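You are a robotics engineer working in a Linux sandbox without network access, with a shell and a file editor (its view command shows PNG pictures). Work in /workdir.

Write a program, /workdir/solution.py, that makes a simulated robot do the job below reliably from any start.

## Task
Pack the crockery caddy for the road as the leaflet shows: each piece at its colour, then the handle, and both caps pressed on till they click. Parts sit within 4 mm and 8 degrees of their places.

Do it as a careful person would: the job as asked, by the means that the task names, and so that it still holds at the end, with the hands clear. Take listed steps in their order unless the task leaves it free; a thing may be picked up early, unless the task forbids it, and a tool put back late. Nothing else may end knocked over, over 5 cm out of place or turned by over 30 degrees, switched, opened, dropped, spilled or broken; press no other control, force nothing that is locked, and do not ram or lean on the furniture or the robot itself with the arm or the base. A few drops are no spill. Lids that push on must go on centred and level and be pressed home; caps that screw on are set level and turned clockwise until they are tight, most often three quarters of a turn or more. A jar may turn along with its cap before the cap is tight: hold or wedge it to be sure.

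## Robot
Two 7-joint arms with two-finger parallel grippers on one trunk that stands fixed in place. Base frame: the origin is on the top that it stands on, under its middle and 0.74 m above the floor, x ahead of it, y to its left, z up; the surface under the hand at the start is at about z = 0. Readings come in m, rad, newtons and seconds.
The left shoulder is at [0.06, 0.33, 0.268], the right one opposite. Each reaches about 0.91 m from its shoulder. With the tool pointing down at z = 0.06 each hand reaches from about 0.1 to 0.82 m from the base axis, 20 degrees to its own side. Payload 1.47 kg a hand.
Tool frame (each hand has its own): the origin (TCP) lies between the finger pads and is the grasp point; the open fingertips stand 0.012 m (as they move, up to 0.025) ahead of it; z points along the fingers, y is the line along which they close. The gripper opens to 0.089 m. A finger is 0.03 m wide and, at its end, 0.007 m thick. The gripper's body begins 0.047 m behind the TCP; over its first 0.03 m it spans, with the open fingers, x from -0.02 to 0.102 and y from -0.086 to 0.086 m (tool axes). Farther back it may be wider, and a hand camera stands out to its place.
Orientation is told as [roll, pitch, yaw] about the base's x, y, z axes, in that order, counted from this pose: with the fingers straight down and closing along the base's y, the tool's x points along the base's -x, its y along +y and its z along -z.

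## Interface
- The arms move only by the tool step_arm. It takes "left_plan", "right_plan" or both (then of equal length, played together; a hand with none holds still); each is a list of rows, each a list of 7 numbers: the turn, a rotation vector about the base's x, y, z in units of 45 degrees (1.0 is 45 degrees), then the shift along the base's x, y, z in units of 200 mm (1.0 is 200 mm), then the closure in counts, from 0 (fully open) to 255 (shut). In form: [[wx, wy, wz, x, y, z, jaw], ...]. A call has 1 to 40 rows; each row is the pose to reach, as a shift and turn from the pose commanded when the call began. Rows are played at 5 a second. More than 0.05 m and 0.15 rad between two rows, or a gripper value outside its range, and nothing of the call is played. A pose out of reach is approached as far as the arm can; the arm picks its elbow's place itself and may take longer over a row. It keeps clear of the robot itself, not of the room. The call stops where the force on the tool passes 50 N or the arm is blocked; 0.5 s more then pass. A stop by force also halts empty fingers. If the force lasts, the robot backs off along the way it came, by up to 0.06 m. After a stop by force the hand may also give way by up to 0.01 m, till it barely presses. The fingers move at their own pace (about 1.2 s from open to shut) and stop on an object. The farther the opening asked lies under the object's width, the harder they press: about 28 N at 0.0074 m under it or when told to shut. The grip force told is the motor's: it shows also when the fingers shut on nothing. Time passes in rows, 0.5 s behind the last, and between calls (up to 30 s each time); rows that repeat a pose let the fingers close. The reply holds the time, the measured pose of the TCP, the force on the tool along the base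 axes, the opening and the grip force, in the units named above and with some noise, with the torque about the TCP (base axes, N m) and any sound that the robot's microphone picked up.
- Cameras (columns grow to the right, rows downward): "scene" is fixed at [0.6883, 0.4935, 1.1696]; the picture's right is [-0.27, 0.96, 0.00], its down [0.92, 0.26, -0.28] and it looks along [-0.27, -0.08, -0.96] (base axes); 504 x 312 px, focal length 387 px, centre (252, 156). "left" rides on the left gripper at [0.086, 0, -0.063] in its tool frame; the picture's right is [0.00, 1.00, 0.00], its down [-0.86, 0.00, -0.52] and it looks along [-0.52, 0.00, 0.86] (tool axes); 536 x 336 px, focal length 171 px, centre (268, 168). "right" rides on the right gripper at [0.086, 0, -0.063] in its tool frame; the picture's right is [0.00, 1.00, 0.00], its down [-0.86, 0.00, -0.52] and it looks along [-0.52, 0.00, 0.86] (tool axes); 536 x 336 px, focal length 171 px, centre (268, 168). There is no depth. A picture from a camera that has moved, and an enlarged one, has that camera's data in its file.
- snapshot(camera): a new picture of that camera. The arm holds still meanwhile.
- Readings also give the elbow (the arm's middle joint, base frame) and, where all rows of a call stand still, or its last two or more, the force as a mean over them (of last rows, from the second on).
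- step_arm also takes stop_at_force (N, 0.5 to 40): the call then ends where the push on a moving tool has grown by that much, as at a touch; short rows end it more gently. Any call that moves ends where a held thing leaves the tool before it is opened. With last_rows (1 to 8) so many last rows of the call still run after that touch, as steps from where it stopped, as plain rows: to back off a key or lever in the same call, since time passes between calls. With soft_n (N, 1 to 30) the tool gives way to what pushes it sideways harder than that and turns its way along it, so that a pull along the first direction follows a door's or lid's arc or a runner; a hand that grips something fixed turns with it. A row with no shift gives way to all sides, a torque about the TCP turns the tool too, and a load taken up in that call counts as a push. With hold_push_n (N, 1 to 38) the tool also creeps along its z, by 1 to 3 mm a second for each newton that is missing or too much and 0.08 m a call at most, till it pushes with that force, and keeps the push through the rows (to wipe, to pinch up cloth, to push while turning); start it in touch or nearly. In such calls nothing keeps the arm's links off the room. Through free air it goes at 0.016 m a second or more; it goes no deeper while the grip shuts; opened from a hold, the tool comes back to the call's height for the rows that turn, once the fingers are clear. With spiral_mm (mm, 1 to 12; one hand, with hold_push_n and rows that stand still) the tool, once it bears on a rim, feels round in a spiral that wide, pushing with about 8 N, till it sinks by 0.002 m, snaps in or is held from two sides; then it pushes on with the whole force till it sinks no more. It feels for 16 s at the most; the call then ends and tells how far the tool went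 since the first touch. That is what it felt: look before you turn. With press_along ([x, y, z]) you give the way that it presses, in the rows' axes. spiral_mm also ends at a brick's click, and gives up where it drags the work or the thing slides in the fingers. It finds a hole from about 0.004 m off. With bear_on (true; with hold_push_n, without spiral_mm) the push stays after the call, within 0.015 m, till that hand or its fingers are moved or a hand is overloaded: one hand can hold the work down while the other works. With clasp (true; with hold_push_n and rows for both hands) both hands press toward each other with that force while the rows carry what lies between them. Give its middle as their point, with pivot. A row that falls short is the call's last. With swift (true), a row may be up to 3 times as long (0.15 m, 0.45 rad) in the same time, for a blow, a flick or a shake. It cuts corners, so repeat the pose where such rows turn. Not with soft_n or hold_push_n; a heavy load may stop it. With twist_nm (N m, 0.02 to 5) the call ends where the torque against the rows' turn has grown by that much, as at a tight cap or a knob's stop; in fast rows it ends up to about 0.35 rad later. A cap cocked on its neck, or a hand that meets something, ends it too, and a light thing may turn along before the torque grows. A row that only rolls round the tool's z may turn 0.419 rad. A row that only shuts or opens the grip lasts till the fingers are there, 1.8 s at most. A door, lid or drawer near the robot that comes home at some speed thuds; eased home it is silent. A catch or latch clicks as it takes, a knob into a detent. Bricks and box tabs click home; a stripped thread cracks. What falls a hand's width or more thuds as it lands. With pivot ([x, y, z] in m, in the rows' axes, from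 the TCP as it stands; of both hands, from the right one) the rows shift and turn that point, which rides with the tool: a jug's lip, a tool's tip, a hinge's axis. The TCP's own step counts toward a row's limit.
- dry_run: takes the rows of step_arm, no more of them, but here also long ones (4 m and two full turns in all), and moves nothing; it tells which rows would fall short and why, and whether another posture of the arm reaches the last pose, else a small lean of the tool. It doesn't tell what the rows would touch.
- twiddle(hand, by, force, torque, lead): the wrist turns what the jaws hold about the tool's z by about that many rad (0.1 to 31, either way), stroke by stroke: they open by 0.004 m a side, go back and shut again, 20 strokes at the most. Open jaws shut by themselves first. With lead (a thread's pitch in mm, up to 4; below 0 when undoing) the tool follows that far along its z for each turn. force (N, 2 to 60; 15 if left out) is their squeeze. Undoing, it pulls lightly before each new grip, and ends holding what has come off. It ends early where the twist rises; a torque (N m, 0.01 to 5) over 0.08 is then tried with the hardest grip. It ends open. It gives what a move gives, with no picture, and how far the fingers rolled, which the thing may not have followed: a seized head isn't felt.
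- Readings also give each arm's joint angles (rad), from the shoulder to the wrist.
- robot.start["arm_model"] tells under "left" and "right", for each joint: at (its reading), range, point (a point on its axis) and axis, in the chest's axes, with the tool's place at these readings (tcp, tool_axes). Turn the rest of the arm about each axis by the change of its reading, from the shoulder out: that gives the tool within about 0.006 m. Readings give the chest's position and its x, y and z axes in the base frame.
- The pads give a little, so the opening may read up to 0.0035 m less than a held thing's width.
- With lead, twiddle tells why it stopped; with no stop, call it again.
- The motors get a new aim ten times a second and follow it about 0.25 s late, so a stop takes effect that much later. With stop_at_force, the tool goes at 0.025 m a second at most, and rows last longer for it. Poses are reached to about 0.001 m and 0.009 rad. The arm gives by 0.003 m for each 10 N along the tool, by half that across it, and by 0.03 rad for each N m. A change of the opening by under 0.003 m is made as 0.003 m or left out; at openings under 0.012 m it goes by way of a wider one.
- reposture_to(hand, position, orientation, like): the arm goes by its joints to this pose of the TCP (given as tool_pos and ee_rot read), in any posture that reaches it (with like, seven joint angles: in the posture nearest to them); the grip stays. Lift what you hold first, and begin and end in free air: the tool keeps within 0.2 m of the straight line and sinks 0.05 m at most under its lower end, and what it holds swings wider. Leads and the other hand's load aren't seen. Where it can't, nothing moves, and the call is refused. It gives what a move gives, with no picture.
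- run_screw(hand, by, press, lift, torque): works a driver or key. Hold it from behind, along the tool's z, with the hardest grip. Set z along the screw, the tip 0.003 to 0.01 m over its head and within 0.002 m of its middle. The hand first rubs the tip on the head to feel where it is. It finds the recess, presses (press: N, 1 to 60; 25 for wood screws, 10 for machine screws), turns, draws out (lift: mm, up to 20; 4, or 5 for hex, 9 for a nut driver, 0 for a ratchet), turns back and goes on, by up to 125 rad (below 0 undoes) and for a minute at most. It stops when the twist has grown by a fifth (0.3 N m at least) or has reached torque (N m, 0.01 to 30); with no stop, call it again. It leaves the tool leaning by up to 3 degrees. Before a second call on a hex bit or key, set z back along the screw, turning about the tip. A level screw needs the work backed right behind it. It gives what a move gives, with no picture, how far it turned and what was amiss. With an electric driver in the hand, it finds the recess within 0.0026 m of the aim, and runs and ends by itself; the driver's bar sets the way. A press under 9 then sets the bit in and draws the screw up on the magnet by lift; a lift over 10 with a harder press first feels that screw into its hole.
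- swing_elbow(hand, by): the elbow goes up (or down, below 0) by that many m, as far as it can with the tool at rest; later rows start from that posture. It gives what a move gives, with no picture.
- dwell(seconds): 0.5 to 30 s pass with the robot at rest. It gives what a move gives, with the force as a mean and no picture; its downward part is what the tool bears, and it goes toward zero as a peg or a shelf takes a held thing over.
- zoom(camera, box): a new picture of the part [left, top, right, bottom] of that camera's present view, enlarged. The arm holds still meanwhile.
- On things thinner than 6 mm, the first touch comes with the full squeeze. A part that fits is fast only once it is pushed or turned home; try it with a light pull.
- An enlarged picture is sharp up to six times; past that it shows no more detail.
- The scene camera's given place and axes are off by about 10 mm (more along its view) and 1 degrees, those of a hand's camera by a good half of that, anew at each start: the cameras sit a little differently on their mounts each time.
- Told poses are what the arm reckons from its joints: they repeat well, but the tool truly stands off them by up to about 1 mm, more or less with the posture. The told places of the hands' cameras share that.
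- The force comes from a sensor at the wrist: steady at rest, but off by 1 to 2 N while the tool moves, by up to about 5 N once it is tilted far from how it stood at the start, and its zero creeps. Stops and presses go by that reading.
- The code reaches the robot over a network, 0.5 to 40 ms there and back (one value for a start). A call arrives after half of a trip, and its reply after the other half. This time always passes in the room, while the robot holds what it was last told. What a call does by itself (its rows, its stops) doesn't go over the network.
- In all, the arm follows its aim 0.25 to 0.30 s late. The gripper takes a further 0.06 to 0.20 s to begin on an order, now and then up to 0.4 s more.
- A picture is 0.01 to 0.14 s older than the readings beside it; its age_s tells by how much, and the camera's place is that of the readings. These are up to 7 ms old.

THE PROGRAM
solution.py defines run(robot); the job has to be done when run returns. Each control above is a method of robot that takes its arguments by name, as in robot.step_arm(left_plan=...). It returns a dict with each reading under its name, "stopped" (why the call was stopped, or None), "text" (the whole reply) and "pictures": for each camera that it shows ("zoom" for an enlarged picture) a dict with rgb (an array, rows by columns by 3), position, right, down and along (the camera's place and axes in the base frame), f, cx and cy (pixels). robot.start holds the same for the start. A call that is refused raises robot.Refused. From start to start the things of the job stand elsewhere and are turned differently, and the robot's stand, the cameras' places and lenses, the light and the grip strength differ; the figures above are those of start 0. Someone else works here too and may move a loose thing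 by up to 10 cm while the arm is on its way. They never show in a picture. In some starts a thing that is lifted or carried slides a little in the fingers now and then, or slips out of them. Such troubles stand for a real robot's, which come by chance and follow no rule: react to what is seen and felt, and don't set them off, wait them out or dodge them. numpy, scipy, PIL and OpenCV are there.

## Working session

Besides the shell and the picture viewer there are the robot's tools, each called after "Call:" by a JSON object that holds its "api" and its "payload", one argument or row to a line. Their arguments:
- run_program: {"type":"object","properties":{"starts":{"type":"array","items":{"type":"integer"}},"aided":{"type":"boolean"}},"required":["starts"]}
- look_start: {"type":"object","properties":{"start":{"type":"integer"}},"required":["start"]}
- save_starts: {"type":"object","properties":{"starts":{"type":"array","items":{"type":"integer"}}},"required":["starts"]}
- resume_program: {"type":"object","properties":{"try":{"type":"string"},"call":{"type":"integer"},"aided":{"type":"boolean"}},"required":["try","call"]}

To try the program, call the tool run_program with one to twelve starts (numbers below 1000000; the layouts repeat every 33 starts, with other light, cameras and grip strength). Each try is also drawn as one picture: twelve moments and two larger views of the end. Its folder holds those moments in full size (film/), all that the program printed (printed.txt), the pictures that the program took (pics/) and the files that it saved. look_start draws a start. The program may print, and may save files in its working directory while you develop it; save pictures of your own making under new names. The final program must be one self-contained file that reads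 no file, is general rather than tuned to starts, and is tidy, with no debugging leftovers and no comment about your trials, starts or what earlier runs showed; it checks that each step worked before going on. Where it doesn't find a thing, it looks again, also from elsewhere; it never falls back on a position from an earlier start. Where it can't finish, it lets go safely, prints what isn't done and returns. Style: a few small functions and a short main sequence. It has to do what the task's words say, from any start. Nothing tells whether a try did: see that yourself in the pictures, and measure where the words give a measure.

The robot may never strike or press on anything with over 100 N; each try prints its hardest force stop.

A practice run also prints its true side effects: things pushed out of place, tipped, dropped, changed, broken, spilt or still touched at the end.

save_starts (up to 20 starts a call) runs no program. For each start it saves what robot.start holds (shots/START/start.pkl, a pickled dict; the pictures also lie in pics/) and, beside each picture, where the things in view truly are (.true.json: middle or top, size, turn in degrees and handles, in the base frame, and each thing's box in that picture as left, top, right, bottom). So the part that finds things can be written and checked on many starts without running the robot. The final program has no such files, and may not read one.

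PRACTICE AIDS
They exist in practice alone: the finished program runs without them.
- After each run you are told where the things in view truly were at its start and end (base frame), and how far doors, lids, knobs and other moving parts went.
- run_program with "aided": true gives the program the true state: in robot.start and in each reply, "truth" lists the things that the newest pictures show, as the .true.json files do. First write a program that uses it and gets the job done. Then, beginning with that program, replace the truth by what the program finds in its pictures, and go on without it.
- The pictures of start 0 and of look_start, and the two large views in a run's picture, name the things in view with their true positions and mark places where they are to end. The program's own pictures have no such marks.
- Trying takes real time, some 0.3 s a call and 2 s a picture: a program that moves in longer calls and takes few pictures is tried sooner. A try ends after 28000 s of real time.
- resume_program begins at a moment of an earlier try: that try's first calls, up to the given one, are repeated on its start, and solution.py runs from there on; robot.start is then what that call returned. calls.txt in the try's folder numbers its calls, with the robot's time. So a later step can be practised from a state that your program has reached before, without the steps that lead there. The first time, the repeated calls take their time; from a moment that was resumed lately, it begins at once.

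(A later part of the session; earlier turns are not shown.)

```bash
cd /workdir; cat src/c_arm.py src/d_vision.py
```

```text
# ---------------------------------------------------------------- arms

DOWN = np.diag([-1., 1, -1, 1])
WIDEST = .0888
LINK_RADII = np.array([.056, .058, .052, .052, .058, .056, .052, .052, .055, .05, .058, .055, .052, .045])


def tool_pose(at, yaw, tilt=0.0):
    return frame(at) @ spin("z", yaw) @ spin("y", tilt) @ DOWN


def level(pose):
    """The pose without its lean, and with its z down."""
    return tool_pose(pose[:3, 3], np.arctan2(-pose[0, 1], pose[1, 1]))


PARKED = dict(left=tool_pose((.36, .72, .36), -1.7, -.6), right=tool_pose((.40, -.46, .35), 1.7, -.7))


def fingertip(width):
    """How far the fingertips stand ahead of the TCP at this opening."""
    return np.sqrt(.055 ** 2 - (width / 2 - .009) ** 2) - .030


def hand_blocks(width):
    """Fingers and body of the gripper, each as the corners of its far and its near face."""
    tip, half = fingertip(width), width / 2
    blocks = [(box((-.015, .015), (s * half, s * (half + .007)), [tip]),
               box((-.017, .017), (s * half, s * (half + .034)), [tip - .06])) for s in (-1, 1)]
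    for xs, y, zs in [((-.02, .02), half + .042, (-.045, -.085)), ((-.038, .038), .054, (-.075, -.16)),
                      ((.04, .103), .022, (-.047, -.12)), ((-.056, -.04), .02, (-.07, -.12))]:
        blocks.append(tuple(box(xs, (-y, y), [z]) for z in zs))
    return blocks


@cache
def hand_points(width):
    """Points all over the gripper's surface, in the tool frame."""
    points = []
    for far, near in hand_blocks(width):
        corners = np.array([far, near]).reshape(2, 2, 2, 3)
        sides = near[2] - near[0], near[1] - near[0], near[0] - far[0]
        grid = box(*[np.linspace(0, 1, int(norm(side) / .012) + 2) for side in sides])
        u, v, w = (np.c_[1 - t, t] for t in grid[(grid % 1 == 0).any(1)].T)
        points.append(np.einsum("ni,nj,nk,kijc->nc", u, v, w, corners))
    return np.vstack(points)


class Arm:
    """One arm: its kinematics, its moves and its camera."""

    def __init__(self, robot, side):
        self.robot, self.side = robot, side
        model, chest = robot.start["arm_model"][side], np.array(robot.start["chest position"])
        self.zero, self.limits = np.array(model["at"]), np.array(model["range"])
        self.points = np.array(model["point"]) + chest
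        self.axes = model["axis"] / norm(model["axis"], axis=1, keepdims=True)
        self.rest = frame(model["tcp"] + chest)
        self.rest[:3, :3] = np.transpose(model["tool_axes"])
        self.foot = column(.062, 0, .34, self.points[0])
        self.parked = self.posture(PARKED[side][None])[0][0]
        self.mount = np.eye(4)      # from the camera's told pose to its true one
        self.gain = np.ones(3, np.float32)
        self.opening = WIDEST       # as last asked
        self.clicked = False
        self.blocked = []           # postures in which it could not go on
        self.read(robot.start)

    def read(self, reply):
        turn = Rotation.from_euler("xyz", reply[self.side + "_ee_rot"]).as_rotvec()
        self.pose = frame(reply[self.side + "_tool_pos"], turn) @ DOWN
        self.joints = np.array(reply[self.side + "_joint angles"])
        self.width = reply[self.side + "_width"]
        self.force = np.array(reply[self.side + "_ft_force"])
        self.clicked |= any(sound in str(reply.get("heard")) for sound in ("click", "snap"))
        if "blocked" in str(reply["stopped"]):
            self.blocked.append(self.joints)
        return reply["stopped"]

    def forward(self, joints):
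        """For each row of joint angles: the tool's pose, and a point and the axis of each joint."""
        chain, points, axes = np.tile(np.eye(4), (len(joints), 1, 1)), [], []
        for point, axis, angles in zip(self.points, self.axes, (joints - self.zero).T):
            points.append(chain[:, :3, :3] @ point + chain[:, :3, 3])
            axes.append(chain[:, :3, :3] @ axis)
            chain = chain @ frame(point, np.outer(angles, axis)) @ frame(-point)
        return chain @ self.rest, np.stack(points, 1), np.stack(axes, 1)

    def links(self, joints):
        """For each row of joint angles: the middles of balls that cover the links, from the shoulder out."""
        tool, points, axes = self.forward(joints)
        shoulder, upper, elbow, wrist, hand = points[:, (0, 2, 3, 4, 6)].swapaxes(0, 1)
        forearm = wrist - .65 * axes[:, 4] * ((wrist - elbow) * axes[:, 4]).sum(1, keepdims=True)
        reach, along = upper - shoulder, tool[:, :3, 2]
        return np.stack([shoulder - .065 * axes[:, 1], shoulder + .33 * reach - .055 * axes[:, 1], shoulder + .35 * reach,
                         shoulder + .65 * reach, upper, elbow, elbow + .055 * axes[:, 3], (elbow + forearm) / 2 + .045 * axes[:, 3],
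                         forearm, (forearm + wrist) / 2, wrist, hand - .085 * along, hand, hand + .07 * along], 1)

    def follow(self, joints, poses, free=np.ones(7), steps=12):
        """The joint angles that small steps lead to, and by how much they miss the poses."""
        for _ in range(steps):
            reached, points, axes = self.forward(joints)
            shift, turn = offset(reached, poses)
            miss = np.c_[shift, .3 * turn]
            rates = np.concatenate([np.cross(axes, reached[:, None, :3, 3] - points), .3 * axes], 2) * free[:, None]
            step = (rates @ np.linalg.solve(rates.swapaxes(1, 2) @ rates + 1e-5 * np.eye(6), miss[..., None]))[..., 0]
            joints = joints + step / np.maximum(1, abs(step).max(1, keepdims=True) / .3)
        return joints, norm(miss, axis=1)

    def posture(self, poses, swing=0.0):
        """Joint angles for the poses with the elbow swung aside by that much, and their miss."""
        wrist = poses[:, :3, 3] - .247 * poses[:, :3, 2] - self.points[0]
        bearing = np.arctan2(wrist[:, 1], wrist[:, 0])
        yaw, way = np.arctan2(-poses[:, 0, 1], poses[:, 1, 1]), np.sign(self.axes[0, 2])
        joints = np.tile([0, -.2, 0, 2., 0, 1.3, 0], (len(poses), 1))
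        joints[:, 0], joints[:, 2] = way * bearing - swing, swing
        joints[:, 6] = way * (np.pi - (yaw - bearing) % (2 * np.pi))
        joints, miss = self.follow(joints, poses, np.arange(7) != 2, 16)
        joints[:, 6] = (joints[:, 6] + np.pi) % (2 * np.pi) - np.pi
        return joints, miss

    def order(self, control, **arguments):
        """Gives the robot an order; tells why it stopped on the way, if it did."""
        try:
            return self.read(getattr(self.robot, control)(**arguments))
        except self.robot.Refused as refusal:
            raise Trouble(f"the robot refused a move ({refusal})") from refusal

    def play(self, shifts, turns=0, **options):
        """Plays these shifts and turns, one a row."""
        jaw = round(255 * float(np.clip(1 - self.opening / WIDEST, 0, 1)))
        shifts, turns = np.broadcast_arrays(shifts, turns)
        rows = [np.r_[turn / (np.pi / 4), shift / .2].tolist() + [jaw] for shift, turn in zip(shifts, turns)]
        return self.order("step_arm", **{self.side + "_plan": rows}, **options)

    def move(self, pose, stride=.045, **options):
        """Goes straight to the pose."""
        shift, turn = offset(self.pose, pose)
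        count = min(int(max(norm(shift) / stride, norm(turn) / .13)) + 1, 39)
        parts = np.minimum(np.arange(1, count + 2) / count, 1)
        return self.play(np.outer(parts, shift), np.outer(parts, turn), **options)

    def stay(self, rows=3, **options):
        return self.play(np.zeros((rows, 3)), **options)

    def grip(self, opening):
        self.opening = opening
        self.stay()

    def swing(self, joints):
        """Goes by the joints to this posture."""
        pose = self.forward(joints[None])[0][0]
        turn = Rotation.from_matrix((pose @ DOWN)[:3, :3]).as_euler("xyz")
        return self.order("reposture_to", hand=self.side, position=pose[:3, 3].tolist(),
                          orientation=turn.tolist(), like=joints.tolist())

# ---------------------------------------------------------------- seeing

TABLE_COLOUR = np.array([205, 175, 140.])
TINTS = dict(red=(1, -1, 0), yellow=(0, 1, -1), green=(-1, 1, 0), blue=(-1, 0, 1), wood=(1, 0, -1),
             white=(.4, .4, .4), black=(-.4, -.4, -.4))
TESTS = dict(red=lambda r, g, b: r > 1.6 * g,
             yellow=lambda r, g, b: (b < .52 * g) & (g > .66 * r) & (g < r),
             green=lambda r, g, b: (g > 1.2 * r) & (g > 1.2 * b),
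             blue=lambda r, g, b: (b > 1.3 * r) & (b > 1.1 * g),
             wood=lambda r, g, b: (r > 1.3 * g) & (r < 1.7 * g) & (b < .7 * g),
             black=lambda r, g, b: r + g + b < 270,
             grey=lambda r, g, b: (b > .76 * r) & (b < 1.2 * r) & (r > 70),
             white=lambda r, g, b: b > 175,
             paper=lambda r, g, b: np.clip((b / (r + 1) - .65) / .1, 0, 1) * (g > 100),
             table=lambda r, g, b: (r > 1.08 * g) & (g > 1.1 * b))
WORKSPACE = (-.1, -.55, .7, 1.1)    # where the table is looked for: least x and y, most x and y
CELL = .003
FOUND = .3      # the least support for a thing that is there
COARSE = (.012, .008, .005, .003, .002, .0015)  # how far from an outline its edge is sought, step by step
FINE = COARSE[2:]
FREE = (.03, .03, .03, .5, .5, .5)
TUMBLES = np.vstack([ROUND[::n] @ spin("y", tilt) for n, tilt in [(24, 0), (4, .7), (2, 1.57), (4, 2.4), (24, np.pi)]])


class View:
    """A picture from a hand's camera, with the fingers blanked out."""

    def __init__(self, picture, arm, wide):
        self.arm, self.tool, self.width, self.wide = arm, arm.pose, arm.width, wide
        self.told = frame(picture["position"], Rotation.from_matrix(
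            np.transpose([picture["right"], picture["down"], picture["along"]])).as_rotvec())
        self.focal, self.centre = picture["f"], np.array([picture["cx"], picture["cy"]]) - .5
        self.raw = picture["rgb"]
        self.develop()

    def mask(self, colour):
        """Where the picture has this colour; NaN where it is blank."""
        return np.float32(TESTS[colour](*cv2.split(self.image)) + 0 * self.image[..., 0])

    def develop(self):
        self.image = cv2.GaussianBlur(self.raw.astype(np.float32), (0, 0), .7) * self.arm.gain
        for far, near in hand_blocks(self.width)[:3]:
            self.blank(apply(self.tool, np.r_[far, near]), .001)

    def blank(self, points, margin):
        """Blanks out the convex body round these points."""
        pixels = np.vstack([self.project(points + shift)[0] for shift in box(*[(-margin, margin)] * 3)])
        cv2.fillConvexPoly(self.image, cv2.convexHull(pixels.astype(np.int32)), (np.nan,) * 3)

    @property
    def pose(self):
        return self.told @ self.arm.mount

    def corrected(self, change):
        """The same picture, as from a camera whose pose is changed by that much."""
        view = copy(self)
        view.told = change @ self.told
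        return view

    def project(self, points):
        local = apply(inv(self.pose), points)
        return self.focal * local[:, :2] / np.maximum(local[:, 2:], .005) + self.centre, local[:, 2]

    @property
    def size(self):
        return np.array(self.raw.shape[1::-1])

    def shows(self, points, blockers=()):
        """The share of the points that are in sight."""
        pixels, depth = self.project(points)
        inside = (depth > .02) & (pixels > 0).all(1) & (pixels < self.size - 1).all(1)
        clear = np.isfinite(self.image[pixels[inside, 1].astype(int), pixels[inside, 0].astype(int), 0])
        return (clear & ~hidden(blockers, self.pose[:3, 3], points[inside])).sum() / len(points)

    def box_round(self, points):
        """The part of the picture to enlarge so as to see these points."""
        pixels = np.clip(self.project(points)[0], 0, self.size)
        half = self.size / 2 * np.clip(((np.ptp(pixels, axis=0) + 24) / self.size).max(), .17, .9)
        middle = np.clip((pixels.min(0) + pixels.max(0)) / 2, half, self.size - half)
        return np.r_[middle - half, middle + half].tolist()

    def from_above(self, image, z, area):
        """The image as it falls on the level z: rows along x, columns along y, NaN where it doesn't."""
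        lens = np.array([[self.focal, 0, self.centre[0]], [0, self.focal, self.centre[1]], [0, 0, 1]])
        level = np.array([[0, CELL, area[0]], [CELL, 0, area[1]], [0, 0, z], [0, 0, 1]])
        warp = lens @ inv(self.pose)[:3] @ level
        rows, columns = round((area[2] - area[0]) / CELL), round((area[3] - area[1]) / CELL)
        result = cv2.warpPerspective(image, warp, (columns, rows), flags=cv2.INTER_LINEAR | cv2.WARP_INVERSE_MAP,
                                     borderValue=(np.nan,) * 3)
        result[warp[2, 0] * np.arange(columns) + warp[2, 1] * np.arange(rows)[:, None] + warp[2, 2] < .02] = np.nan
        return result

    def trace(self, points, colour, reach, blockers):
        """Seeks the edge of a convex feature along its outline.

        Gives a row for each spot in sight: the spot, the outline's normal there, how far along it
        the edge lies (NaN if there is none) and the size of a pixel."""
        pixels, depth = self.project(points)
        if depth.min() < .01 or (pixels.max(0) < 0).any() or (pixels.min(0) > self.size).any():
            return np.empty((0, 8))
        first = cv2.convexHull(pixels.astype(np.float32), returnPoints=False)[:, 0]
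        second = np.roll(first, -1)
        sides = pixels[second] - pixels[first]
        lengths = norm(sides, axis=1) + 1e-9
        sides = sides / lengths[:, None]
        bends = norm(np.roll(sides, 1, 0) - sides, axis=1) + norm(np.roll(sides, -1, 0) - sides, axis=1)
        ends = np.r_[0, np.cumsum(lengths / lengths.sum() + .5 * bends / (bends.sum() + 1e-9) * np.minimum(1, lengths / .3))]
        count = int(np.clip(lengths.sum() / 5, 8, 80))
        side, part = np.divmod(np.interp((np.arange(count) + .5) / count * ends[-1], ends, np.arange(len(ends))), 1)
        side = side.astype(int)
        spots = points[first[side]] + part[:, None] * (points[second[side]] - points[first[side]])
        normals = sides[side] @ [[0, -1], [1, 0]]
        pixels, depth = self.project(spots)

        span = np.maximum(reach * self.focal / depth, 2.5)
        across = np.linspace(-1, 1, 2 * int(min(40, span.max() * 1.5)) + 1)

        def sample(shift):
            at = (pixels[:, None] + (np.outer(span, across) + shift)[..., None] * normals[:, None]).astype(np.float32)
            return cv2.remap(self.image, at, None, cv2.INTER_LINEAR, borderValue=(np.nan,) * 3)

        inside = sample(-1)
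        step = inside - sample(1)
        strength = step @ np.float32(TINTS[colour]) if colour in TINTS else .6 * norm(step, axis=2)
        left, middle, right = strength[:, :-2], strength[:, 1:-1], strength[:, 2:]
        peaks = np.where((middle >= left) & (middle > right) & (middle > 5), np.sqrt(abs(middle)), 0)
        for other in COLOURS:
            if colour in COLOURS and colour != other:
                peaks[TESTS[other](*cv2.split(inside[:, 1:-1]))] = 0
        best = np.arange(count), np.argmax(peaks * (1 - .6 * across[1:-1] ** 2), 1)
        fraction = .5 * (left - right)[best] / np.minimum((left - 2 * middle + right)[best], -1e-6)
        found = np.where(peaks[best] > 0, span * (across[best[1] + 1] + fraction * (across[1] - across[0])), np.nan)

        pixel = depth / self.focal
        slant = ((pixels - self.centre) * normals).sum(1) / self.focal
        rows = np.c_[spots, np.c_[normals, -slant] @ self.pose[:3, :3].T, found * pixel, pixel]
        rows = rows[np.isfinite(strength[:, len(across) // 2])]
        return rows[~hidden(blockers, self.pose[:3, 3], rows[:, :3])]


def balance(arm, views):
    """Sets the camera's gains so that the table has its usual colour."""
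    table = np.vstack([view.from_above(view.image, 0, (.1, -.2, .5, .8))[::4, ::4].reshape(-1, 3) for view in views])
    table = table[table.sum(1) > np.nanmedian(table.sum(1))]
    arm.gain = np.float32(arm.gain * TABLE_COLOUR / np.median(table, 0))
    for view in views:
        view.develop()


def agreement(views, masks, z, area):
    """For each cell of the area: the share of the views whose masks hold where they fall on the level z."""
    seen = np.array([view.from_above(mask, z, area) for view, mask in zip(views, masks)])
    return np.nansum(seen, 0) / (np.isfinite(seen).sum(0) + np.float32(.5))


def table_extent(views):
    """The least x and y and the most x and y of the table, by where its colour begins and ends most sharply."""
    wide = [view for view in views if view.wide]
    share = agreement(wide, [view.mask("table") for view in wide], 0, WORKSPACE)
    along_x, along_y = (gaussian_filter(share.mean(axis), 2, order=1) for axis in (1, 0))
    rows, columns = np.array(share.shape) * 2 // 3
    cells = 0, along_y[:-columns].argmax(), rows + along_x[rows:].argmin(), columns + along_y[columns:].argmin()
    return np.multiply(cells, CELL) + np.tile(WORKSPACE[:2], 2)


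def is_free(shape, pose, blockers):
    return all(gap(planes, apply(pose, shape.middle)) > .003 for planes in blockers)


def candidates(shape, views, area, blockers, count=12):
    """The free poses at which the colours in the pictures speak most for the shape."""
    border = int(max(norm(points, axis=1).max() for points, _, _ in shape.marks) / CELL) + 2
    wider = np.add(area, np.array([-1, -1, 1, 1]) * border * CELL)
    masks, layers = {}, {}

    def layer(colour, z):
        if colour not in masks:
            masks[colour] = [view.mask(colour) for view in views]
        if (colour, z) not in layers:
            layers[colour, z] = agreement(views, masks[colour], z, wider)
        return layers[colour, z]

    votes = []
    for attitude in shape.rests:
        vote = 0
        for points, colour, weight in shape.marks:
            for x, y, z in np.rint(apply(attitude, points) / CELL).astype(int):
                vote = vote + weight / len(points) * layer(colour, z * CELL)[border + x:x - border, border + y:y - border]
        votes.append(vote)
    which, vote = np.argmax(votes, 0), np.max(votes, 0)
    poses, apart = [], max(6, border // 8)
    while len(poses) < count and vote.max() > .1:
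        i, j = np.unravel_index(vote.argmax(), vote.shape)
        pose = frame((area[0] + i * CELL, area[1] + j * CELL, 0)) @ shape.rests[which[i, j]]
        if is_free(shape, pose, blockers):
            poses.append(pose)
        vote[max(i - apart, 0):i + apart + 1, max(j - apart, 0):j + apart + 1] = 0
    return poses


def edges(outlines, pose, views, reach, blockers):
    return np.vstack([view.trace(apply(pose, points), colour, reach, blockers)
                      for view in views for points, colour in outlines])


def fit(outlines, pose, views, blockers=(), slack=STANDING, reaches=COARSE, about=None, arm=None):
    """Moves the pose until the outlines lie on edges; with an arm, its camera's mount as well.

    The slack is told in the frame about, by default the pose's own without its lean."""
    slack = np.r_[slack, np.full(6 * bool(arm), .02)]
    total, pivot = np.zeros(len(slack)), inv(pose) @ (level(pose) if about is None else about)
    for reach in reaches:
        rates, misses = [], []
        for view in views:
            rows = edges(outlines, pose, [view], reach, blockers)
            rows = rows[np.isfinite(rows[:, 6])]
            spots, normals = rows[:, :3], rows[:, 3:6]
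            frames = [(1, pose @ pivot)] + [(-1, view.pose)] * bool(arm)
            rates.append(np.hstack([sign * part @ at[:3, :3] for sign, at in frames
                                    for part in (normals, np.cross(spots - at[:3, 3], normals))]))
            misses.append(rows[:, 6:])
        rates, (miss, pixel) = np.vstack(rates), np.vstack(misses).T
        noise, step = np.hypot(pixel, .0005), np.zeros(len(slack))
        for scale in (reach, reach / 2, reach / 4, reach / 6, reach / 6):
            weight = 1 / noise ** 2 / (1 + ((miss - rates @ step) / np.maximum(scale, pixel / 2)) ** 2)
            step = np.linalg.solve(rates.T * weight @ rates + np.diag(slack ** -2), rates.T @ (weight * miss) - total / slack ** 2)
        pose, total = pose @ pivot @ frame(step[:3], step[3:6]) @ inv(pivot), total + step
        if arm:
            arm.mount = arm.mount @ frame(step[6:9], step[9:])
    return pose


def support(outlines, pose, views, blockers=(), tolerance=.001):
    miss, pixel = edges(outlines, pose, views, 3 * tolerance, blockers)[:, 6:].T
    return np.nansum(np.exp(-(miss / np.hypot(.7 * pixel, tolerance)) ** 2)) / (len(miss) + 10)


def is_missing(shape, pose, views, blockers):
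    """Whether the pictures have a clear view of the pose, and yet do not show the shape there."""
    return (support(shape.outlines, pose, views, blockers, .002) < FOUND / 2
            and len(edges(shape.outlines, pose, views, .002, blockers)) >= 12
            and any(view.wide and view.shows(apply(pose, shape.points), blockers) > .2 for view in views))


def best_fit(shape, outlines, starts, views, blockers, slack):
    """Of the free poses that fits lead to from these starts, the one that the pictures support most."""
    reaches = (.03, .02) * bool(norm(shape.middle) > .15) + COARSE
    poses = [fit(outlines, pose, views, blockers, slack, reaches) for pose in starts]
    rated = [(pose, support(outlines, pose, views, blockers)) for pose in poses if is_free(shape, pose, blockers)]
    return max(rated, key=lambda pair: pair[1], default=(None, 0))


def search(shape, views, blockers, area):
    """The pose within the area at which the pictures show the shape best, and how well they do."""
    wide = [view for view in views if view.wide]
    plain = shape.outlines if shape.doubts is None else shape.outlines[:1]
    pose, score = best_fit(shape, plain, candidates(shape, wide, area, blockers), wide, blockers, shape.slack)
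    if pose is None or shape.doubts is None:
        return pose, score
    pose = max(pose @ shape.doubts, key=lambda pose: support(shape.outlines[1:], pose, views, blockers, .0015))
    twins = pose @ shape.doubts[::len(shape.doubts) // 2]
    pose = max((fit(shape.outlines, twin, views, blockers, shape.slack, FINE) for twin in twins),
               key=lambda pose: support(shape.outlines[1:], pose, views, blockers))
    return pose, support(shape.outlines, pose, wide, blockers)


def search_fallen(shape, views, blockers, area):
    """The same for a thing that has fallen: first on its side on the table, then anyhow on something else."""
    wide, core = [view for view in views if view.wide], shape.marks[0][0].mean(0, keepdims=True)
    rests = np.vstack([lifted(shape.falls, height) for height in (0, .015, .03, .05)])
    spots = [apply(pose, core)[0] for pose in candidates(replace(shape, rests=rests), wide, area, blockers, 3)]
    lying = [frame((spot - apply(fall, core)[0]) * (1, 1, 0)) @ fall for spot in spots for fall in shape.falls]
    anyhow = [frame(spot) @ tumble @ frame(-core[0]) for spot in spots for tumble in TUMBLES]
    for starts, slack in [(lying, STANDING), (anyhow, FREE)]:
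        yield best_fit(shape, shape.outlines, starts, wide, blockers, slack)
```

```bash
cd /workdir; cat src/e_plan.py; cat src/dev.py src/x_drop.py
```

```text
# ---------------------------------------------------------------- planning

ROOM = [solid(box(*spans)) for spans in [((-1, 1), (-1.5, 1.5), (-1, 0)),           # the table
                                         ((-1, -.18), (-1.5, 1.5), (0, 2)),         # the wall behind it
                                         ((-.14, .042), (-.042, .042), (0, .11)),   # the robot's clamp
                                         ((-.08, -.01), (-.03, .03), (0, 2))]]      # and its pole
KNUCKLES = np.array([(0, -.055, -.025), (0, .055, -.025), (.07, 0, -.085)])     # and the camera, in the tool frame
SWINGS = np.array([0, -.4, .4, -.8, .8, -1.2, 1.2])
ROOMY = 6       # a way that costs less than this is good enough
TRAVEL = .23    # above this height nothing on the table is in the way
STRIDE = .9     # how far a joint turns in one move
BERTH, SAG = .013, .022     # the room left round a load that is carried low, and the more left under it
GRID = np.dstack(np.mgrid[-.25:.8:.007, -.5:1.1:.007])     # where the height of things is reckoned
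SPOTS = box(np.arange(-.04, .62, .02), np.arange(-.3, .95, .02), [0])     # where a load may pass


def crowding(solids, points, least, scale, radius=0.0):
    """For each set of points: a cost that grows as they near the solids, and is infinite too near."""
    cost = np.zeros(len(points))
    if len(points):
        centres = points.mean(1)
        spread = norm(points - centres[:, None], axis=2).max() + np.max(radius) + least + 5 * scale
        for planes in solids:
            near = (gap(planes, centres) < spread) & np.isfinite(cost)
            room = (gap(planes, points[near]) - radius).min(1) - least
            cost[near] += np.where(room > 0, np.exp(-abs(room) / scale), np.inf)
    return cost


def link_cost(arm, joints, solids):
    """The cost of each posture: the arm near solids or itself, near its joints' ends, or near where it was blocked."""
    balls, others = arm.links(joints), [planes for planes in solids if planes is not arm.foot]
    play = np.minimum(joints - arm.limits[:, 0], arm.limits[:, 1] - joints).min(1)
    fold = norm(apply(arm.forward(joints)[0], KNUCKLES)[:, :, None] - balls[:, None, :3], axis=3).min((1, 2))
    return 3 * (crowding(others, balls, .008, .015, LINK_RADII) + crowding([arm.foot], balls[:, 9:], .02, .02, LINK_RADII[9:])
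                + np.where(play > .1, np.exp(-abs(play) / .15), np.inf) + np.exp((.095 - fold) / .01)
                + sum(2 * np.exp(-3 * norm(joints - blocked, axis=1) ** 2) for blocked in arm.blocked))


@cache
def surroundings(arm):
    """What is always in the arm's way: the room, and the other arm where it is parked."""
    balls = arm.other.links(arm.other.parked[None])[0]
    bodies = [lathe((.7 * r, -.7 * r), (r, 0), (.7 * r, .7 * r), (0, r), (0, -r), n=8) + at for at, r in zip(balls, LINK_RADII + .02)]
    return ROOM + [solid(np.vstack(bodies[a:b])) for a, b in [(0, 3), (2, 6), (5, 11), (10, 14)]]


def above(thing, pose, tools, width):
    """The tool poses raised to where the hand and the thing in it can travel."""
    lowest = np.minimum(apply(tools, hand_points(width))[..., 2].min(-1), apply(pose, thing.shape.points)[:, 2].min())
    return lifted(tools, np.maximum(TRAVEL - lowest, .04))


def grasps(grip):
    """The tool poses of this grip, in the thing's frame."""
    tools = tool_pose((0, 0, 0), np.add(grip.sides, np.pi / 2)[:, None], np.array([grip.leans])).reshape(-1, 4, 4)
    return frame(grip.pivot, (0, grip.slope, 0)) @ tools @ frame((0, 0, grip.bite - fingertip(grip.width)))


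def backed(tools, height):
    """The tool poses drawn back by that height, square to the line along which the fingers close."""
    up = (0, 0, 1) - tools[..., :3, 1] * tools[..., 2:3, 1]
    return frame(height * up / up[..., 2:]) @ tools


def hand_cost(tools, widths, solids, least):
    """The cost of each tool pose for the hand coming down open, and shut. The widths are those two openings."""
    lean, roll = 1 + tools[:, 2, 2], abs(tools[:, 2, 1])
    cost = np.where((lean < .7) & (roll < .55), lean + 20 * roll ** 2, np.inf)
    for rise, width in [(0, widths[0]), (.05, widths[0]), (0, widths[1])]:
        ok = np.isfinite(cost)
        cost[ok] += crowding(solids, apply(backed(tools[ok], rise), hand_points(width)), least, .006)
    return cost


def approach_costs(arms, thing, pose, holds, widths, solids, least=.001):
    """For each arm: the cost of each hold, turned in all ways that are alike, and the posture to come down from."""
    tools = (pose @ thing.shape.alike @ holds[:, None]).reshape(-1, 4, 4)
    cost = hand_cost(tools, widths, solids, least)
    for arm in arms:
        costs, postures = np.full(len(tools), np.inf), np.zeros((len(tools), 7))
        ok = np.isfinite(cost) & (norm(pose[:2, 3] - arm.points[0, :2]) < .8)
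        costs[ok] = cost[ok] + hand_cost(tools[ok], widths, surroundings(arm), least)
        ok = np.isfinite(costs)
        if ok.any():
            low, swing = np.repeat(tools[ok], len(SWINGS), 0), np.tile(SWINGS, ok.sum())
            high = above(thing, pose, low, widths[1])
            start, miss = arm.posture(high, swing)
            total, joints = np.where(miss < 1e-4, .6 * abs(swing), np.inf), start.copy()
            for part in np.linspace(0, 1, 4):
                go = np.isfinite(total)
                if go.any():
                    joints[go], miss = arm.follow(joints[go], (high + part * (low - high))[go], steps=4)
                    total[go] += np.where(miss < 1e-4, link_cost(arm, joints[go], solids + surroundings(arm)) / 3, np.inf)
            best = total.reshape(ok.sum(), -1).argmin(1) + np.arange(ok.sum()) * len(SWINGS)
            costs[ok], postures[ok] = costs[ok] + total[best], start[best]
        yield costs.reshape(len(holds), -1), postures.reshape(len(holds), -1, 7)


@dataclass
class Approach:
    """A way to bring an arm's hand to a thing: straight down from a posture."""
    cost: float
    arm: Arm
    posture: np.ndarray
    grip: Grip
    hold: np.ndarray        # the tool's pose in the thing's frame


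def plan_take(arms, thing, goal, solids, busy):
    """The best way to take the thing so that it can be set down at the goal, or None."""
    best = Approach(np.inf, None, None, None, None)
    for rank, grip in enumerate([*thing.rescues, *thing.grips] if thing.has_fallen else thing.grips):
        holds = grasps(grip)
        takes = list(approach_costs(arms, thing, thing.pose, holds, (grip.opening, grip.width), solids))
        usable = np.flatnonzero(np.isfinite([take for take, _ in takes]).any((0, 2)))
        puts = approach_costs(arms, thing, goal, holds[usable], (grip.loose, grip.width), solids) if len(usable) else []
        for arm, (take, postures), (put, _) in zip(arms, takes, puts):
            cost = take[usable] + put.min(1, keepdims=True) + (arm is not busy) + 2 * rank
            i, j = np.unravel_index(cost.argmin(), cost.shape)
            if cost[i, j] < best.cost:
                best = Approach(cost[i, j], arm, postures[usable[i], j], grip, thing.shape.alike[j] @ holds[usable[i]])
        if best.cost < max(ROOMY, 2 * rank + 4):
            break
    return best if best.arm else None


def plan_put(arm, thing, grip, hold, goal, solids):
    """The best way to set down at the goal a thing that is held like that, or None."""
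    (cost, postures), = approach_costs([arm], thing, goal, hold[None], (grip.loose, grip.width), solids, -.002)
    j = cost.argmin()
    return Approach(cost[0, j], arm, postures[0, j], grip, thing.shape.alike[j] @ hold) if np.isfinite(cost[0, j]) else None


def free_spots(solids, table, near):
    """A few spots on the table, well apart and back from its edges; first the roomy ones near this point."""
    spots = box(np.arange(.16, table[2] - .06, .02), np.arange(table[1] + .1, table[3] - .1, .02), [.005])
    room = np.min([gap(planes, spots) for planes in solids], 0)
    merit = np.where(room > .05, np.minimum(room, .09) - .1 * norm(spots - near, axis=1), -np.inf)
    for _ in range(8):
        spot = spots[merit.argmax()]
        if np.isfinite(merit.max()):
            yield frame(spot * (1, 1, 0))
        merit[norm(spots - spot, axis=1) < .1] = -np.inf


def way_cost(arm, way, points, solids):
    """The cost of going through these postures with these points of the tool frame."""
    joints = np.vstack([np.linspace(a, b, 12)[1:] for a, b in zip(way, way[1:])])
    crowded = crowding(solids, apply(arm.forward(joints)[0], points), .004, .012) + link_cost(arm, joints, solids)
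    return crowded.max() + abs(np.diff(way, axis=0)).sum()


def high_route(arm, end, points, solids):
    """Postures that lead the arm, and these points of its tool frame, over everything to the end posture."""
    direct = np.linspace(arm.joints, end, 3)
    ways = [direct[::2], np.array([arm.joints, arm.parked, end])]
    for out, up in [(0, .04), (0, .08), (0, .14), (0, .2), (.1, .06), (.2, .1)]:
        raised = arm.follow(direct, frame((out, 0, up)) @ arm.forward(direct)[0])[0]
        ways += [np.r_[direct[:1], via, direct[2:]] for via in (raised[1:2], raised)]
    costs = [way_cost(arm, way, points, solids) for way in ways]
    if np.isinf(min(costs)):
        raise Trouble("there is no free way for the arm")
    way = ways[np.argmin(costs)]
    return [stop for a, b in zip(way, way[1:]) for stop in np.linspace(a, b, int(abs(b - a).max() / STRIDE) + 2)[1:]]


def relief(solids):
    """How high the solids reach over each point of the grid, with a berth round them."""
    tops = np.zeros(GRID.shape[:2])
    for planes in solids:
        slopes = planes[:, 2] + 1e-7
        heights = (BERTH - planes[:, 3] - GRID @ planes[:, :2].T) / slopes
        top, bottom = heights[..., slopes > 0].min(-1), heights[..., slopes < 0].max(-1)
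        tops = np.maximum(tops, np.where(top > bottom, top, 0))
    return tops


def height_at(tops, points):
    cells = (points[..., :2] - GRID[0, 0]) / (GRID[1, 1] - GRID[0, 0])
    return map_coordinates(tops, np.moveaxis(cells, -1, 0), order=0, mode="nearest")


def shortfall(tops, tools, points):
    """How far each tool pose has to rise for these points of its frame to pass over the relief."""
    points = apply(tools, points)
    return (height_at(tops, points) + SAG - points[..., 2]).max(-1)


def lowest_path(arm, end, points, solids, tops):
    """Tool poses and postures along the way to under the end posture that keeps lowest and freest."""
    direct = arm.forward(np.linspace(arm.joints, end, 20))[0]
    spots = np.r_[direct[[0, -1], :3, 3] * (1, 1, 0), SPOTS]
    apart = distance_matrix(spots, spots) + 1e-6
    part = apart[0] / (apart[0] + apart[1])
    yaw = offset(direct[:-1], direct[1:])[1][:, 2].sum()
    lean = offset(spin("z", yaw) @ direct[0], direct[-1])[1]
    tools = frame(turn=np.outer(part, lean)) @ spin("z", part * yaw) @ direct[0]
    tools[:, :3, 3] = spots
    tools = lifted(tools, shortfall(tops, tools, points))
    joints, miss = arm.follow(arm.joints + np.outer(part, end - arm.joints), tools, steps=8)
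    risk = (apply(tools, points)[..., 2].min(1) + height_at(gaussian_filter(tops, 5), spots) + np.maximum(spots[:, 0] - .48, 0)
            + .01 * np.minimum(link_cost(arm, joints, solids) + 1e4 * miss, 1e3))
    before = dijkstra(np.where(apart < .03, apart * (risk + risk[:, None]), 0), indices=1, return_predecessors=True)[1]
    path = [0]
    while before[path[-1]] >= 0:
        path.append(before[path[-1]])
    return tools[path], joints[path]


def low_route(arm, end, height, points, solids):
    """Postures that lead a load round what stands on the table, low enough for a fall to do no harm; or None.

    They begin straight above the tool, and end at that height or more under the end posture."""
    tops = relief(solids)
    tools, joints = lowest_path(arm, end, points, solids, tops)
    heights = maximum_filter1d(np.r_[tools[:-1, 2, 3], max(tools[-1, 2, 3], height)], 3)

    def is_short_cut(a, b):
        return abs(b - a).max() < STRIDE and shortfall(tops, arm.forward(np.linspace(a, b, 12))[0], points).max() < SAG / 3

    for extra in (0, .03, .06) * (len(tools) > 1):
        joints, miss = arm.follow(joints, lifted(tools, heights + extra - tools[:, 2, 3]))
        stops = [0]
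        while stops[-1] < len(joints) - 1:
            ahead = np.arange(len(joints))[stops[-1] + 1:][:8]
            stops.append(max(k for k in ahead if k == ahead[0] or is_short_cut(joints[stops[-1]], joints[k])))
        if miss.max() < 1e-3 and np.isfinite(way_cost(arm, joints[stops], points, solids)):
            return list(joints[stops])
    return None


# ================================================================ practice logging
import pickle as _pickle, time as _time, traceback as _tb, resource as _res
_N = [0, _time.time()]
def _log(name, k, r):
    r = dict(r)
    if r.get('pictures'): r['pictures'] = {c: {a: b for a, b in p.items() if a != 'rgb'} for c, p in r['pictures'].items()}
    with open('log.pkl', 'ab') as f: _pickle.dump((name, k, r, _time.time()), f)
    _N[0] += 1
def note(*a):
    def f(x):
        if isinstance(x, np.ndarray): return '[' + ' '.join('%.1f' % v if abs(x).max() > .99 else '%.3f' % v for v in x.ravel()) + ']'
        return '%.3f' % x if isinstance(x, (float, np.floating)) else str(x)
    with open('notes.txt', 'a') as o: o.write('%4d ' % (_N[0] - 1) + ' '.join(map(f, a)) + '\n')
class _Spy:
    def __init__(s, robot):
        s._r = robot; s.start = robot.start; s.Refused = robot.Refused
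        _log('start', {}, robot.start)
    def __getattr__(s, name):
        f = getattr(s._r, name)
        def call(**k):
            try:
                r = f(**k)
            except s._r.Refused as e:
                _log(name, k, {'refused': str(e)}); print('REFUSED', _N[0] - 1, name, str(e)[:200]); raise
            _log(name, k, r)
            if 'leant' in r['text']: print('LEANT', _N[0] - 1)
            return r
        return call
_run = run
def run(robot):
    try:
        _run(_Spy(robot))
    except Exception:
        print(_tb.format_exc()[-330:])
    finally:
        print('real s', round(_time.time() - _N[1]), 'cpu s', round(_time.process_time()), 'MB', _res.getrusage(_res.RUSAGE_SELF).ru_maxrss // 1024)


# ================================================================ practice: own test drops, to try the recovery
_rng = np.random.default_rng(int(_time.time() * 1000) % 100000)
_dropped = set()
_travel = Cell.travel
def _travel_drop(self, posture, height=None):
    thing = self.held
    if not height or thing.name in _dropped or not any(k in thing.name for k in DROPS) or _rng.random() > DROP_CHANCE:
        return _travel(self, posture, height)
    _dropped.add(thing.name)
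    arm, points, solids = self.arm, self.outline(), self.blockers(self.held) + surroundings(self.arm)
    low = low_route(arm, posture, height, points, solids)
    if not low:
        return _travel(self, posture, height)
    tools = arm.forward(np.array(low))[0]
    self.rise(tools[0, 2, 3])
    lengths = norm(np.diff(tools[:, :3, 3], axis=0), axis=1) + .03
    k = _rng.choice(len(lengths), p=lengths / lengths.sum())
    for stop in low[1:k + 1]:
        arm.swing(stop); self.check_hold()
    shift, turn = offset(arm.pose, tools[k + 1])
    n = int(max(norm(shift) / .03, norm(turn) / .12)) + 2
    at = _rng.integers(0, n)
    parts = np.minimum(np.arange(1, at + 5) / n, 1)
    jaw = round(255 * (1 - (self.grip.width + .005) / WIDEST))
    rows = [np.r_[p * turn / (np.pi / 4), p * shift / .2].tolist() + [jaw if j >= at else 255] for j, p in enumerate(parts)]
    arm.order("step_arm", **{arm.side + "_plan": rows})
    note("DROP", thing.name, arm.pose[:3, 3] * 1000, apply(arm.pose, points)[:, 2].min() * 1000)
    arm.move(lifted(arm.pose, .03)) if False else None
    arm.opening = self.grip.loose; arm.move(lifted(arm.pose, .04)); arm.grip(0)
    raise Trouble("test drop")
Cell.travel = _travel_drop
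def do_step(cell, step):
    if step[0] is cell.handle: raise Trouble("end of test")
    for _ in range(4 * len(step) + 2):
        for thing in [t for t in step if not t.packed and (t.troubles > 2 or t.pose is None and t.troubles)]:
            note("GIVEN UP", thing.name); print("GIVEN UP", thing.name); step.remove(thing)
            if thing.pose is None: cell.sought.remove(thing)
        left = [thing for thing in step if not thing.packed]
        if not left: return
        pack_next(cell, left)
DROPS, DROP_CHANCE = ("cup", "spoon", "salt"), 1
_dropped.update(["red egg cup", "blue egg cup"])
```

```bash
cd /workdir; sed -n 1,300p src/f_cell.py
```

```text
# ---------------------------------------------------------------- the work

LOOKOUTS = dict(right=[((.36, -.12, .28), -2.9, .1), ((.30, .10, .28), -4.5, 0), ((.33, .20, .28), -3.0, -.2),
                       ((.28, .22, .28), -1.4, .35), ((.27, .12, .28), .2, 0), ((.25, -.05, .30), -1.5, .2)],
                left=[((.28, .72, .32), -1.57, .2), ((.42, .62, .30), -3.14, 0), ((.38, .47, .30), -4.7, 0),
                      ((.40, .18, .30), -4.7, 0), ((.42, 0, .30), -3.6, 0), ((.43, .30, .28), -3.14, 0),
                      ((.38, .42, .30), -1.3, 0)])
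CHECKS = [LOOKOUTS["left"][k] for k in (3, 5, 6)]
TILES = ([20, 0, 288, 168], [248, 0, 516, 168], [134, 110, 402, 278])
GRIPPED = (.002, .002, .002, 1e-5, 1e-5, 1e-5)  # how far a held thing may be off, in the level tool's frame
SLID = (.0002, .001, .006, 1e-5, 1e-5, 1e-5)
TILTED = (.0005, .001, .006, .05, .08, .01)
IN_SEAT = (.004, .004, .002, .07, .07, .1)      # and a standing thing, in its own
IN_SLOT = (.004, .004, .002, 1e-5, .07, .1)     # a plate's roll does not show
EDGE_ON = (.004, 1e-5, .0002, 1e-5, .001, .1)   # seen from its edge, a plate only shows a shift across
ASKEW = (.03, .03, .003, 1e-5, .05, .5)         # a plate that has been moved may stand higher or lean otherwise
# A plate is led down its slot's wall with its foot toward that wall, so that it stays upright.
TO_WALL = frame((0, -.0027, .033), (-.03, 0, 0)) @ frame((0, 0, -.033))
NEAR = .05      # the hand looks from this far above its grasp
GIVE, SINK = .00015, .0003      # how far the arm gives for each newton, sideways and along the tool
AROUND = (-.13, -.13, .13, .13)     # where a thing that has been moved is looked for first
TRIES = 4
TAPS = lathe((.0009, 0), n=6), lathe((.0018, 0), n=12), lathe((.0027, 0), n=18)     # where to feel for a hole
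PRESSES = [Grip((0, np.copysign(.014, lean) * np.cos(lean), CAP_TOP + .014 * np.sin(abs(lean))), 0, 0, 0, (-lean,))
           for lean in (.17, -.17, .34, -.34, .5, -.5)]     # with the edge of the shut fingertips


class Cell:
    """The robot, and what it knows of the things on the table."""

    def __init__(self, robot):
        self.robot = robot
        self.arms = [Arm(robot, side) for side in LOOKOUTS]
        self.arms[0].other, self.arms[1].other = self.arms[::-1]
        self.arm = self.arms[1]     # the one at work; the other is parked
        self.steps = steps()
        self.plates, *_, (self.handle,), self.caps = self.steps
        self.caddy, self.rack = Thing("caddy", caddy()), Thing("plate rack", RACK)
        self.parts = [thing for step in self.steps for thing in step]
        self.sought = [Thing("leaflet", leaflet()), Thing("spoon stand", stand())] + self.parts
        self.table = self.held = self.grip = self.hold = self.origin = self.bias = None
        self.surveys = 0

    def blockers(self, *but):
        things = [thing for thing in [self.caddy, self.rack] + self.sought if thing.pose is not None and thing not in but]
        return [arm.foot for arm in self.arms] + [planes for thing in things for planes in thing.solids()]

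    def goal(self, thing):
        return self.caddy.pose @ (TO_WALL @ thing.seat if thing in self.plates else thing.seat)

    def place(self, thing, pose):
        """Takes note of where a thing is; what is packed goes with the caddy."""
        for part in self.parts:
            if thing is self.caddy and part.packed:
                part.pose = pose @ inv(thing.pose) @ part.pose
        thing.pose = pose

    def plan(self, thing, goal, without=()):
        return plan_take(self.arms, thing, goal, self.blockers(thing, *without), self.arm)

    # ------------------------------------------------------------ getting about

    def outline(self):
        """Points on the hand and on what it holds, in the tool frame."""
        if not self.held:
            return hand_points(self.arm.opening)
        return np.r_[hand_points(self.grip.width), apply(inv(self.hold), self.held.shape.bulk)]

    def is_holding(self):
        return self.held is not None and self.arm.width > max(self.grip.width / 2, self.grip.width - .006)

    def check_hold(self):
        if self.held and not self.is_holding():
            raise Trouble("it slipped out of the fingers")

    def rise(self, height=None):
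        """Goes straight up, gently at first, to this height or else clear of everything."""
        arm, start = self.arm, self.arm.pose
        up = TRAVEL - apply(start, self.outline())[:, 2].min() if height is None else height - start[2, 3]
        stopped = up > 0 and (arm.move(lifted(start, min(up, .03)), stride=.01) or up > .03 and arm.move(lifted(start, up)))
        self.check_hold()
        if stopped:
            raise Trouble("the hand was stopped on its way up")

    def travel(self, posture, height=None):
        """Goes to the posture over everything; or, given a height, keeps low and ends about that high under it."""
        arm, points, solids = self.arm, self.outline(), self.blockers(self.held) + surroundings(self.arm)
        low = height and low_route(arm, posture, height, points, solids)
        note("  low", [int(1000 * apply(tool, points)[:, 2].min()) for tool in arm.forward(np.array(low))[0]] if low else None) if height else 0
        self.rise(arm.forward(low[0][None])[0][0, 2, 3] if low else None)
        for stop in low[1:] if low else high_route(arm, posture, points, solids):
            stopped = arm.swing(stop)
            self.check_hold()
            if stopped:
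                raise Trouble("the arm was stopped on its way")

    def use(self, arm):
        if arm is not self.arm:
            self.travel(self.arm.parked)
            self.arm = arm

    # ------------------------------------------------------------ looking

    def look(self, *subjects, boxes=()):
        """A picture from the working hand, and enlargements of these boxes and sets of points."""
        arm = self.arm
        wide = View(self.robot.snapshot(camera=arm.side)["pictures"][arm.side], arm, True)
        boxes = list(boxes) + [wide.box_round(points) for points in subjects if wide.shows(points) > .1]
        return [wide] + [View(self.robot.zoom(camera=arm.side, box=b)["pictures"]["zoom"], arm, False) for b in boxes]

    def tour(self, arm, lookouts, *subjects, boxes=(), aside=0):
        views = []
        self.use(arm)
        for at, yaw, tilt in lookouts:
            pose = tool_pose(np.add(at, (.03 * aside, 0, .04 * aside)), yaw + .3 * aside, tilt)
            try:
                self.travel(arm.posture(pose[None])[0][0])
            except Trouble as trouble:
                print("a lookout is out of reach:", trouble)
            views += self.look(*subjects, boxes=boxes)
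        return views

    def calibrate(self, arm, views):
        """Sets the camera's colours by the table, and its place on the hand by the caddy."""
        balance(arm, views)
        outlines = self.caddy.shape.outlines
        for pose in candidates(self.caddy.shape, [view for view in views if view.wide], WORKSPACE, []):
            pose = fit(outlines, pose, views, reaches=(.02, .015) + COARSE, arm=arm)
            if support(outlines, pose, views) > FOUND:
                for view in views:
                    view.develop()
                return pose
            arm.mount = np.eye(4)
        raise Trouble("the caddy is not to be seen")

    def is_there(self, thing, views, slack=IN_SEAT):
        """Whether the pictures show the thing near where it is known to be; if so, that is corrected."""
        if thing.pose is None:
            return False
        shape, blockers = thing.shape, self.blockers(thing)
        pose = fit(shape.outlines, thing.pose, views, blockers, np.minimum(shape.slack, slack), COARSE[1:])
        score = support(shape.outlines, pose, views, blockers)
        note("  there", thing.name, (pose[:3, 3] - thing.pose[:3, 3]) * 1000, score)
        if score > FOUND:
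            self.place(thing, pose)
        return score > FOUND

    def survey(self):
        """Finds all things from the lookouts of both hands, which differ from one survey to the next."""
        views, first, aside = [], self.caddy.pose is None, self.surveys % 2
        self.surveys += 1
        for arm in self.arms:
            own = self.tour(arm, LOOKOUTS[arm.side], boxes=TILES, aside=aside)
            found = self.calibrate(arm, own) if first else None
            views += own
        if first:
            self.caddy.pose, self.table = found, table_extent(views)
        else:
            self.find_again(self.caddy, views, self.table)
        lost = [thing for thing in self.sought if not thing.packed and not self.is_there(thing, views)]
        for thing in lost:
            thing.pose = None
        for thing in lost:
            pose, score = search(thing.shape, views, self.blockers(), self.table)
            if not first and thing.shape.falls is not None:
                for fallen in search_fallen(thing.shape, views, self.blockers(), self.table):
                    note("  fallen", thing.name, score, fallen[1], None if fallen[0] is None else fallen[0][:3, 2:].T)
                    pose, score = fallen if fallen[1] > score + .08 else (pose, score)
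            thing.pose = pose if score > FOUND else None
            note("  search", thing.name, None if pose is None else pose[:3, 3], score) if not first or score < .38 else 0
        plates = np.array([thing.pose for thing in self.plates if self.is_there(thing, views)])    # they hide one another
        if first and len(plates):
            self.rack.pose = frame(plates[:, :3, 3].mean(0) * (1, 1, 0), (0, 0, np.arctan2(*plates[0, 1::-1, 0])))

    def find_again(self, thing, views, area):
        """If the thing is in plain view but no longer where it was, finds it within the area; tells if it did."""
        shape, blockers = thing.shape, self.blockers(thing, *[part for part in self.parts if part.packed and thing is self.caddy])
        if not is_missing(shape, thing.pose, views, blockers):
            return False
        before = support(shape.outlines, thing.pose, views, blockers, .002)
        pose, score = search(shape, views, blockers, area)
        note("  doubt", thing.name, before, score, None if pose is None else (pose - thing.pose)[:3, 3] * 1000)
        if score > FOUND + before:
            self.place(thing, pose)
        return score > FOUND + before

    def notice_changes(self, views):
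        """Whether any loose thing near the hand has been moved; if so, it is found anew."""
        near = [thing for thing in [self.caddy] + self.sought[1:] if thing.pose is not None and not thing.packed
                and not thing.has_fallen and thing is not self.held and norm((thing.pose - self.arm.pose)[:2, 3]) < .3]
        changed = [thing for thing in near if self.find_again(thing, views, np.tile(thing.pose[:2, 3], 2) + AROUND)]
        if any(thing in self.plates for thing in changed):    # one picture does not place a plate well
            raise Trouble("a plate is not where it was")
        return bool(changed)

    def has_slid(self, *places):
        """Corrects the hold where the pictures from all these places agree on that; tells if it changed much."""
        arm, shape = self.arm, self.held.shape
        places = [[view.corrected(arm.pose @ self.bias @ inv(view.tool)) for view in views] for views in places]
        fingers = [solid(apply(arm.pose, np.r_[block])) for block in hand_blocks(arm.width)[:3]]

        def scores(pose):
            return np.array([support(shape.outlines, pose, views, fingers) for views in places])

        pose = before = arm.pose @ inv(self.hold)
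        for slack, drops, turns in [(SLID, np.arange(5) * .006, [0]), (TILTED, [0, .006], [0, -.1, .1])]:
            starts = [lifted(arm.pose @ spin("y", turn) @ inv(arm.pose) @ pose, -drop) for drop in drops for turn in turns]
            fits = [fit(shape.outlines, start, sum(places, []), fingers, slack, FINE, level(arm.pose)) for start in starts]
            seen = max(fits, key=lambda seen: scores(seen).min())
            note("  hold", apply(seen - before, np.zeros((1, 3)))[0] * 1000, np.degrees(norm(offset(seen, before)[1])), scores(pose), scores(seen), "TAKEN" * int((scores(seen) > scores(pose) + .12).all()))
            if (scores(seen) > scores(pose) + .12).all():
                pose = seen
        self.hold = inv(pose) @ arm.pose
        return norm(offset(before, pose)[1]) > .05

    # ------------------------------------------------------------ handling

    def reach(self, thing, spot):
        """Brings the open fingers just above the thing, to take it to the spot or else to its place."""
        for _ in range(3):
            way = self.plan(thing, self.goal(thing) if spot is None else spot)
            if not way:
                raise Trouble("there is no room to take it")
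            note(thing.name, way.cost, way.arm.side, "tilt", np.degrees(np.arcsin((thing.pose @ way.hold)[2, 0])))
            self.use(way.arm)
            self.travel(way.posture)
            if self.notice_changes(self.look(boxes=TILES)):
                continue
            self.arm.opening = way.grip.opening
            if self.arm.move(backed(thing.pose @ way.hold, NEAR), stop_at_force=8):
                raise Trouble("the hand met something")
            views = self.look(thing.points)
            if not self.notice_changes(views):
                if self.is_there(thing, views, EDGE_ON if thing in self.plates else IN_SEAT):
                    return way
                thing.pose = None
                raise Trouble("it is not where it was")
            self.rise()
        raise Trouble("things keep moving")

    def take(self, thing, spot=None):
        """Grips the thing."""
        way = self.reach(thing, spot)
        arm, grip = way.arm, way.grip
        arm.move(backed(thing.pose @ way.hold, NEAR - .008))
        if arm.move(thing.pose @ way.hold, stop_at_force=6):
            raise Trouble("the fingers met something")
        arm.grip(0)
        note("  width", arm.width * 1000, grip.width * 1000, arm.force)
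        if not max(grip.width - .004, .0015) < arm.width < grip.width + .004:
            raise Trouble("the fingers did not close on it")
        views, blockers = self.look(thing.points), self.blockers(thing)
        if thing is self.handle:    # its hole is in view only now
            self.is_there(thing, views)
        seen = fit(thing.shape.outlines, thing.pose, views, blockers, GRIPPED, FINE, level(arm.pose))
        across = arm.pose[:3, 1] * (arm.pose[:3, 1] @ (seen - thing.pose)[:3, 3])
        note("  bias", (seen - thing.pose)[:3, 3] * 1000, across * 1000, support(thing.shape.outlines, seen, views, blockers))
        if is_missing(thing.shape, seen, views, blockers) and not thing.troubles:
            raise Trouble("it does not seem to be well between the fingers")
        if thing in self.plates:
            thing.shape.slack = ASKEW
        self.held, self.grip, self.origin = thing, grip, frame(across) @ thing.pose
        self.hold, self.bias = inv(self.origin) @ arm.pose, inv(arm.pose) @ self.origin @ inv(seen) @ arm.pose

    def carry(self, spot=None):
        """Brings the held thing just above the spot, or else above its place, and gives the pictures from there."""
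        arm, thing = self.arm, self.held
        for _ in range(TRIES):
            goal = self.goal(thing) if spot is None else spot
            way = plan_put(arm, thing, self.grip, self.hold, goal, self.blockers(thing))
            if not way:
                raise Trouble("there is no room to set it down")
            # A plate would not survive a fall from any height, except into a slot.
            self.travel(way.posture, None if thing in self.plates else (goal @ way.hold)[2, 3] + thing.entry + .04)
            self.hold, thing.pose = way.hold, arm.pose @ inv(way.hold)
            high = self.look(thing.points, self.caddy.points)
            if self.notice_changes(high):
                continue
            stopped = arm.move(lifted(goal @ self.hold, thing.entry + .016), stop_at_force=6)
            self.check_hold()
            thing.pose = arm.pose @ inv(self.hold)
            low = self.look(np.r_[thing.points, apply(goal, thing.shape.points)])
            tilted = thing not in self.plates and self.has_slid(high[:2], low)
            if not tilted and not stopped:
                return low
        raise Trouble("it does not get near its place")

    def aim(self, views):
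        """Corrects the caddy's pose by close pictures of the held thing's ring or slot."""
        thing, outlines = self.held, self.caddy.shape.outlines
        thing.pose, mouth = self.arm.pose @ inv(self.hold), lifted(self.goal(thing), thing.entry)
        for view in views:
            for points, _ in thing.shape.outlines:
                view.blank(apply(thing.pose, points), .002)
        seen = fit(outlines, self.caddy.pose, views, self.blockers(), (.002, .002, .001, 1e-5, 1e-5, .005), FINE, about=frame(mouth[:3, 3]))
        shift = ((seen - self.caddy.pose) @ thing.seat)[:3, 3]
        note("  caddy", shift * 1000, support(outlines, seen, views, self.blockers()))
        self.place(self.caddy, frame(shift * (1, 1, 0)) @ self.caddy.pose)
```

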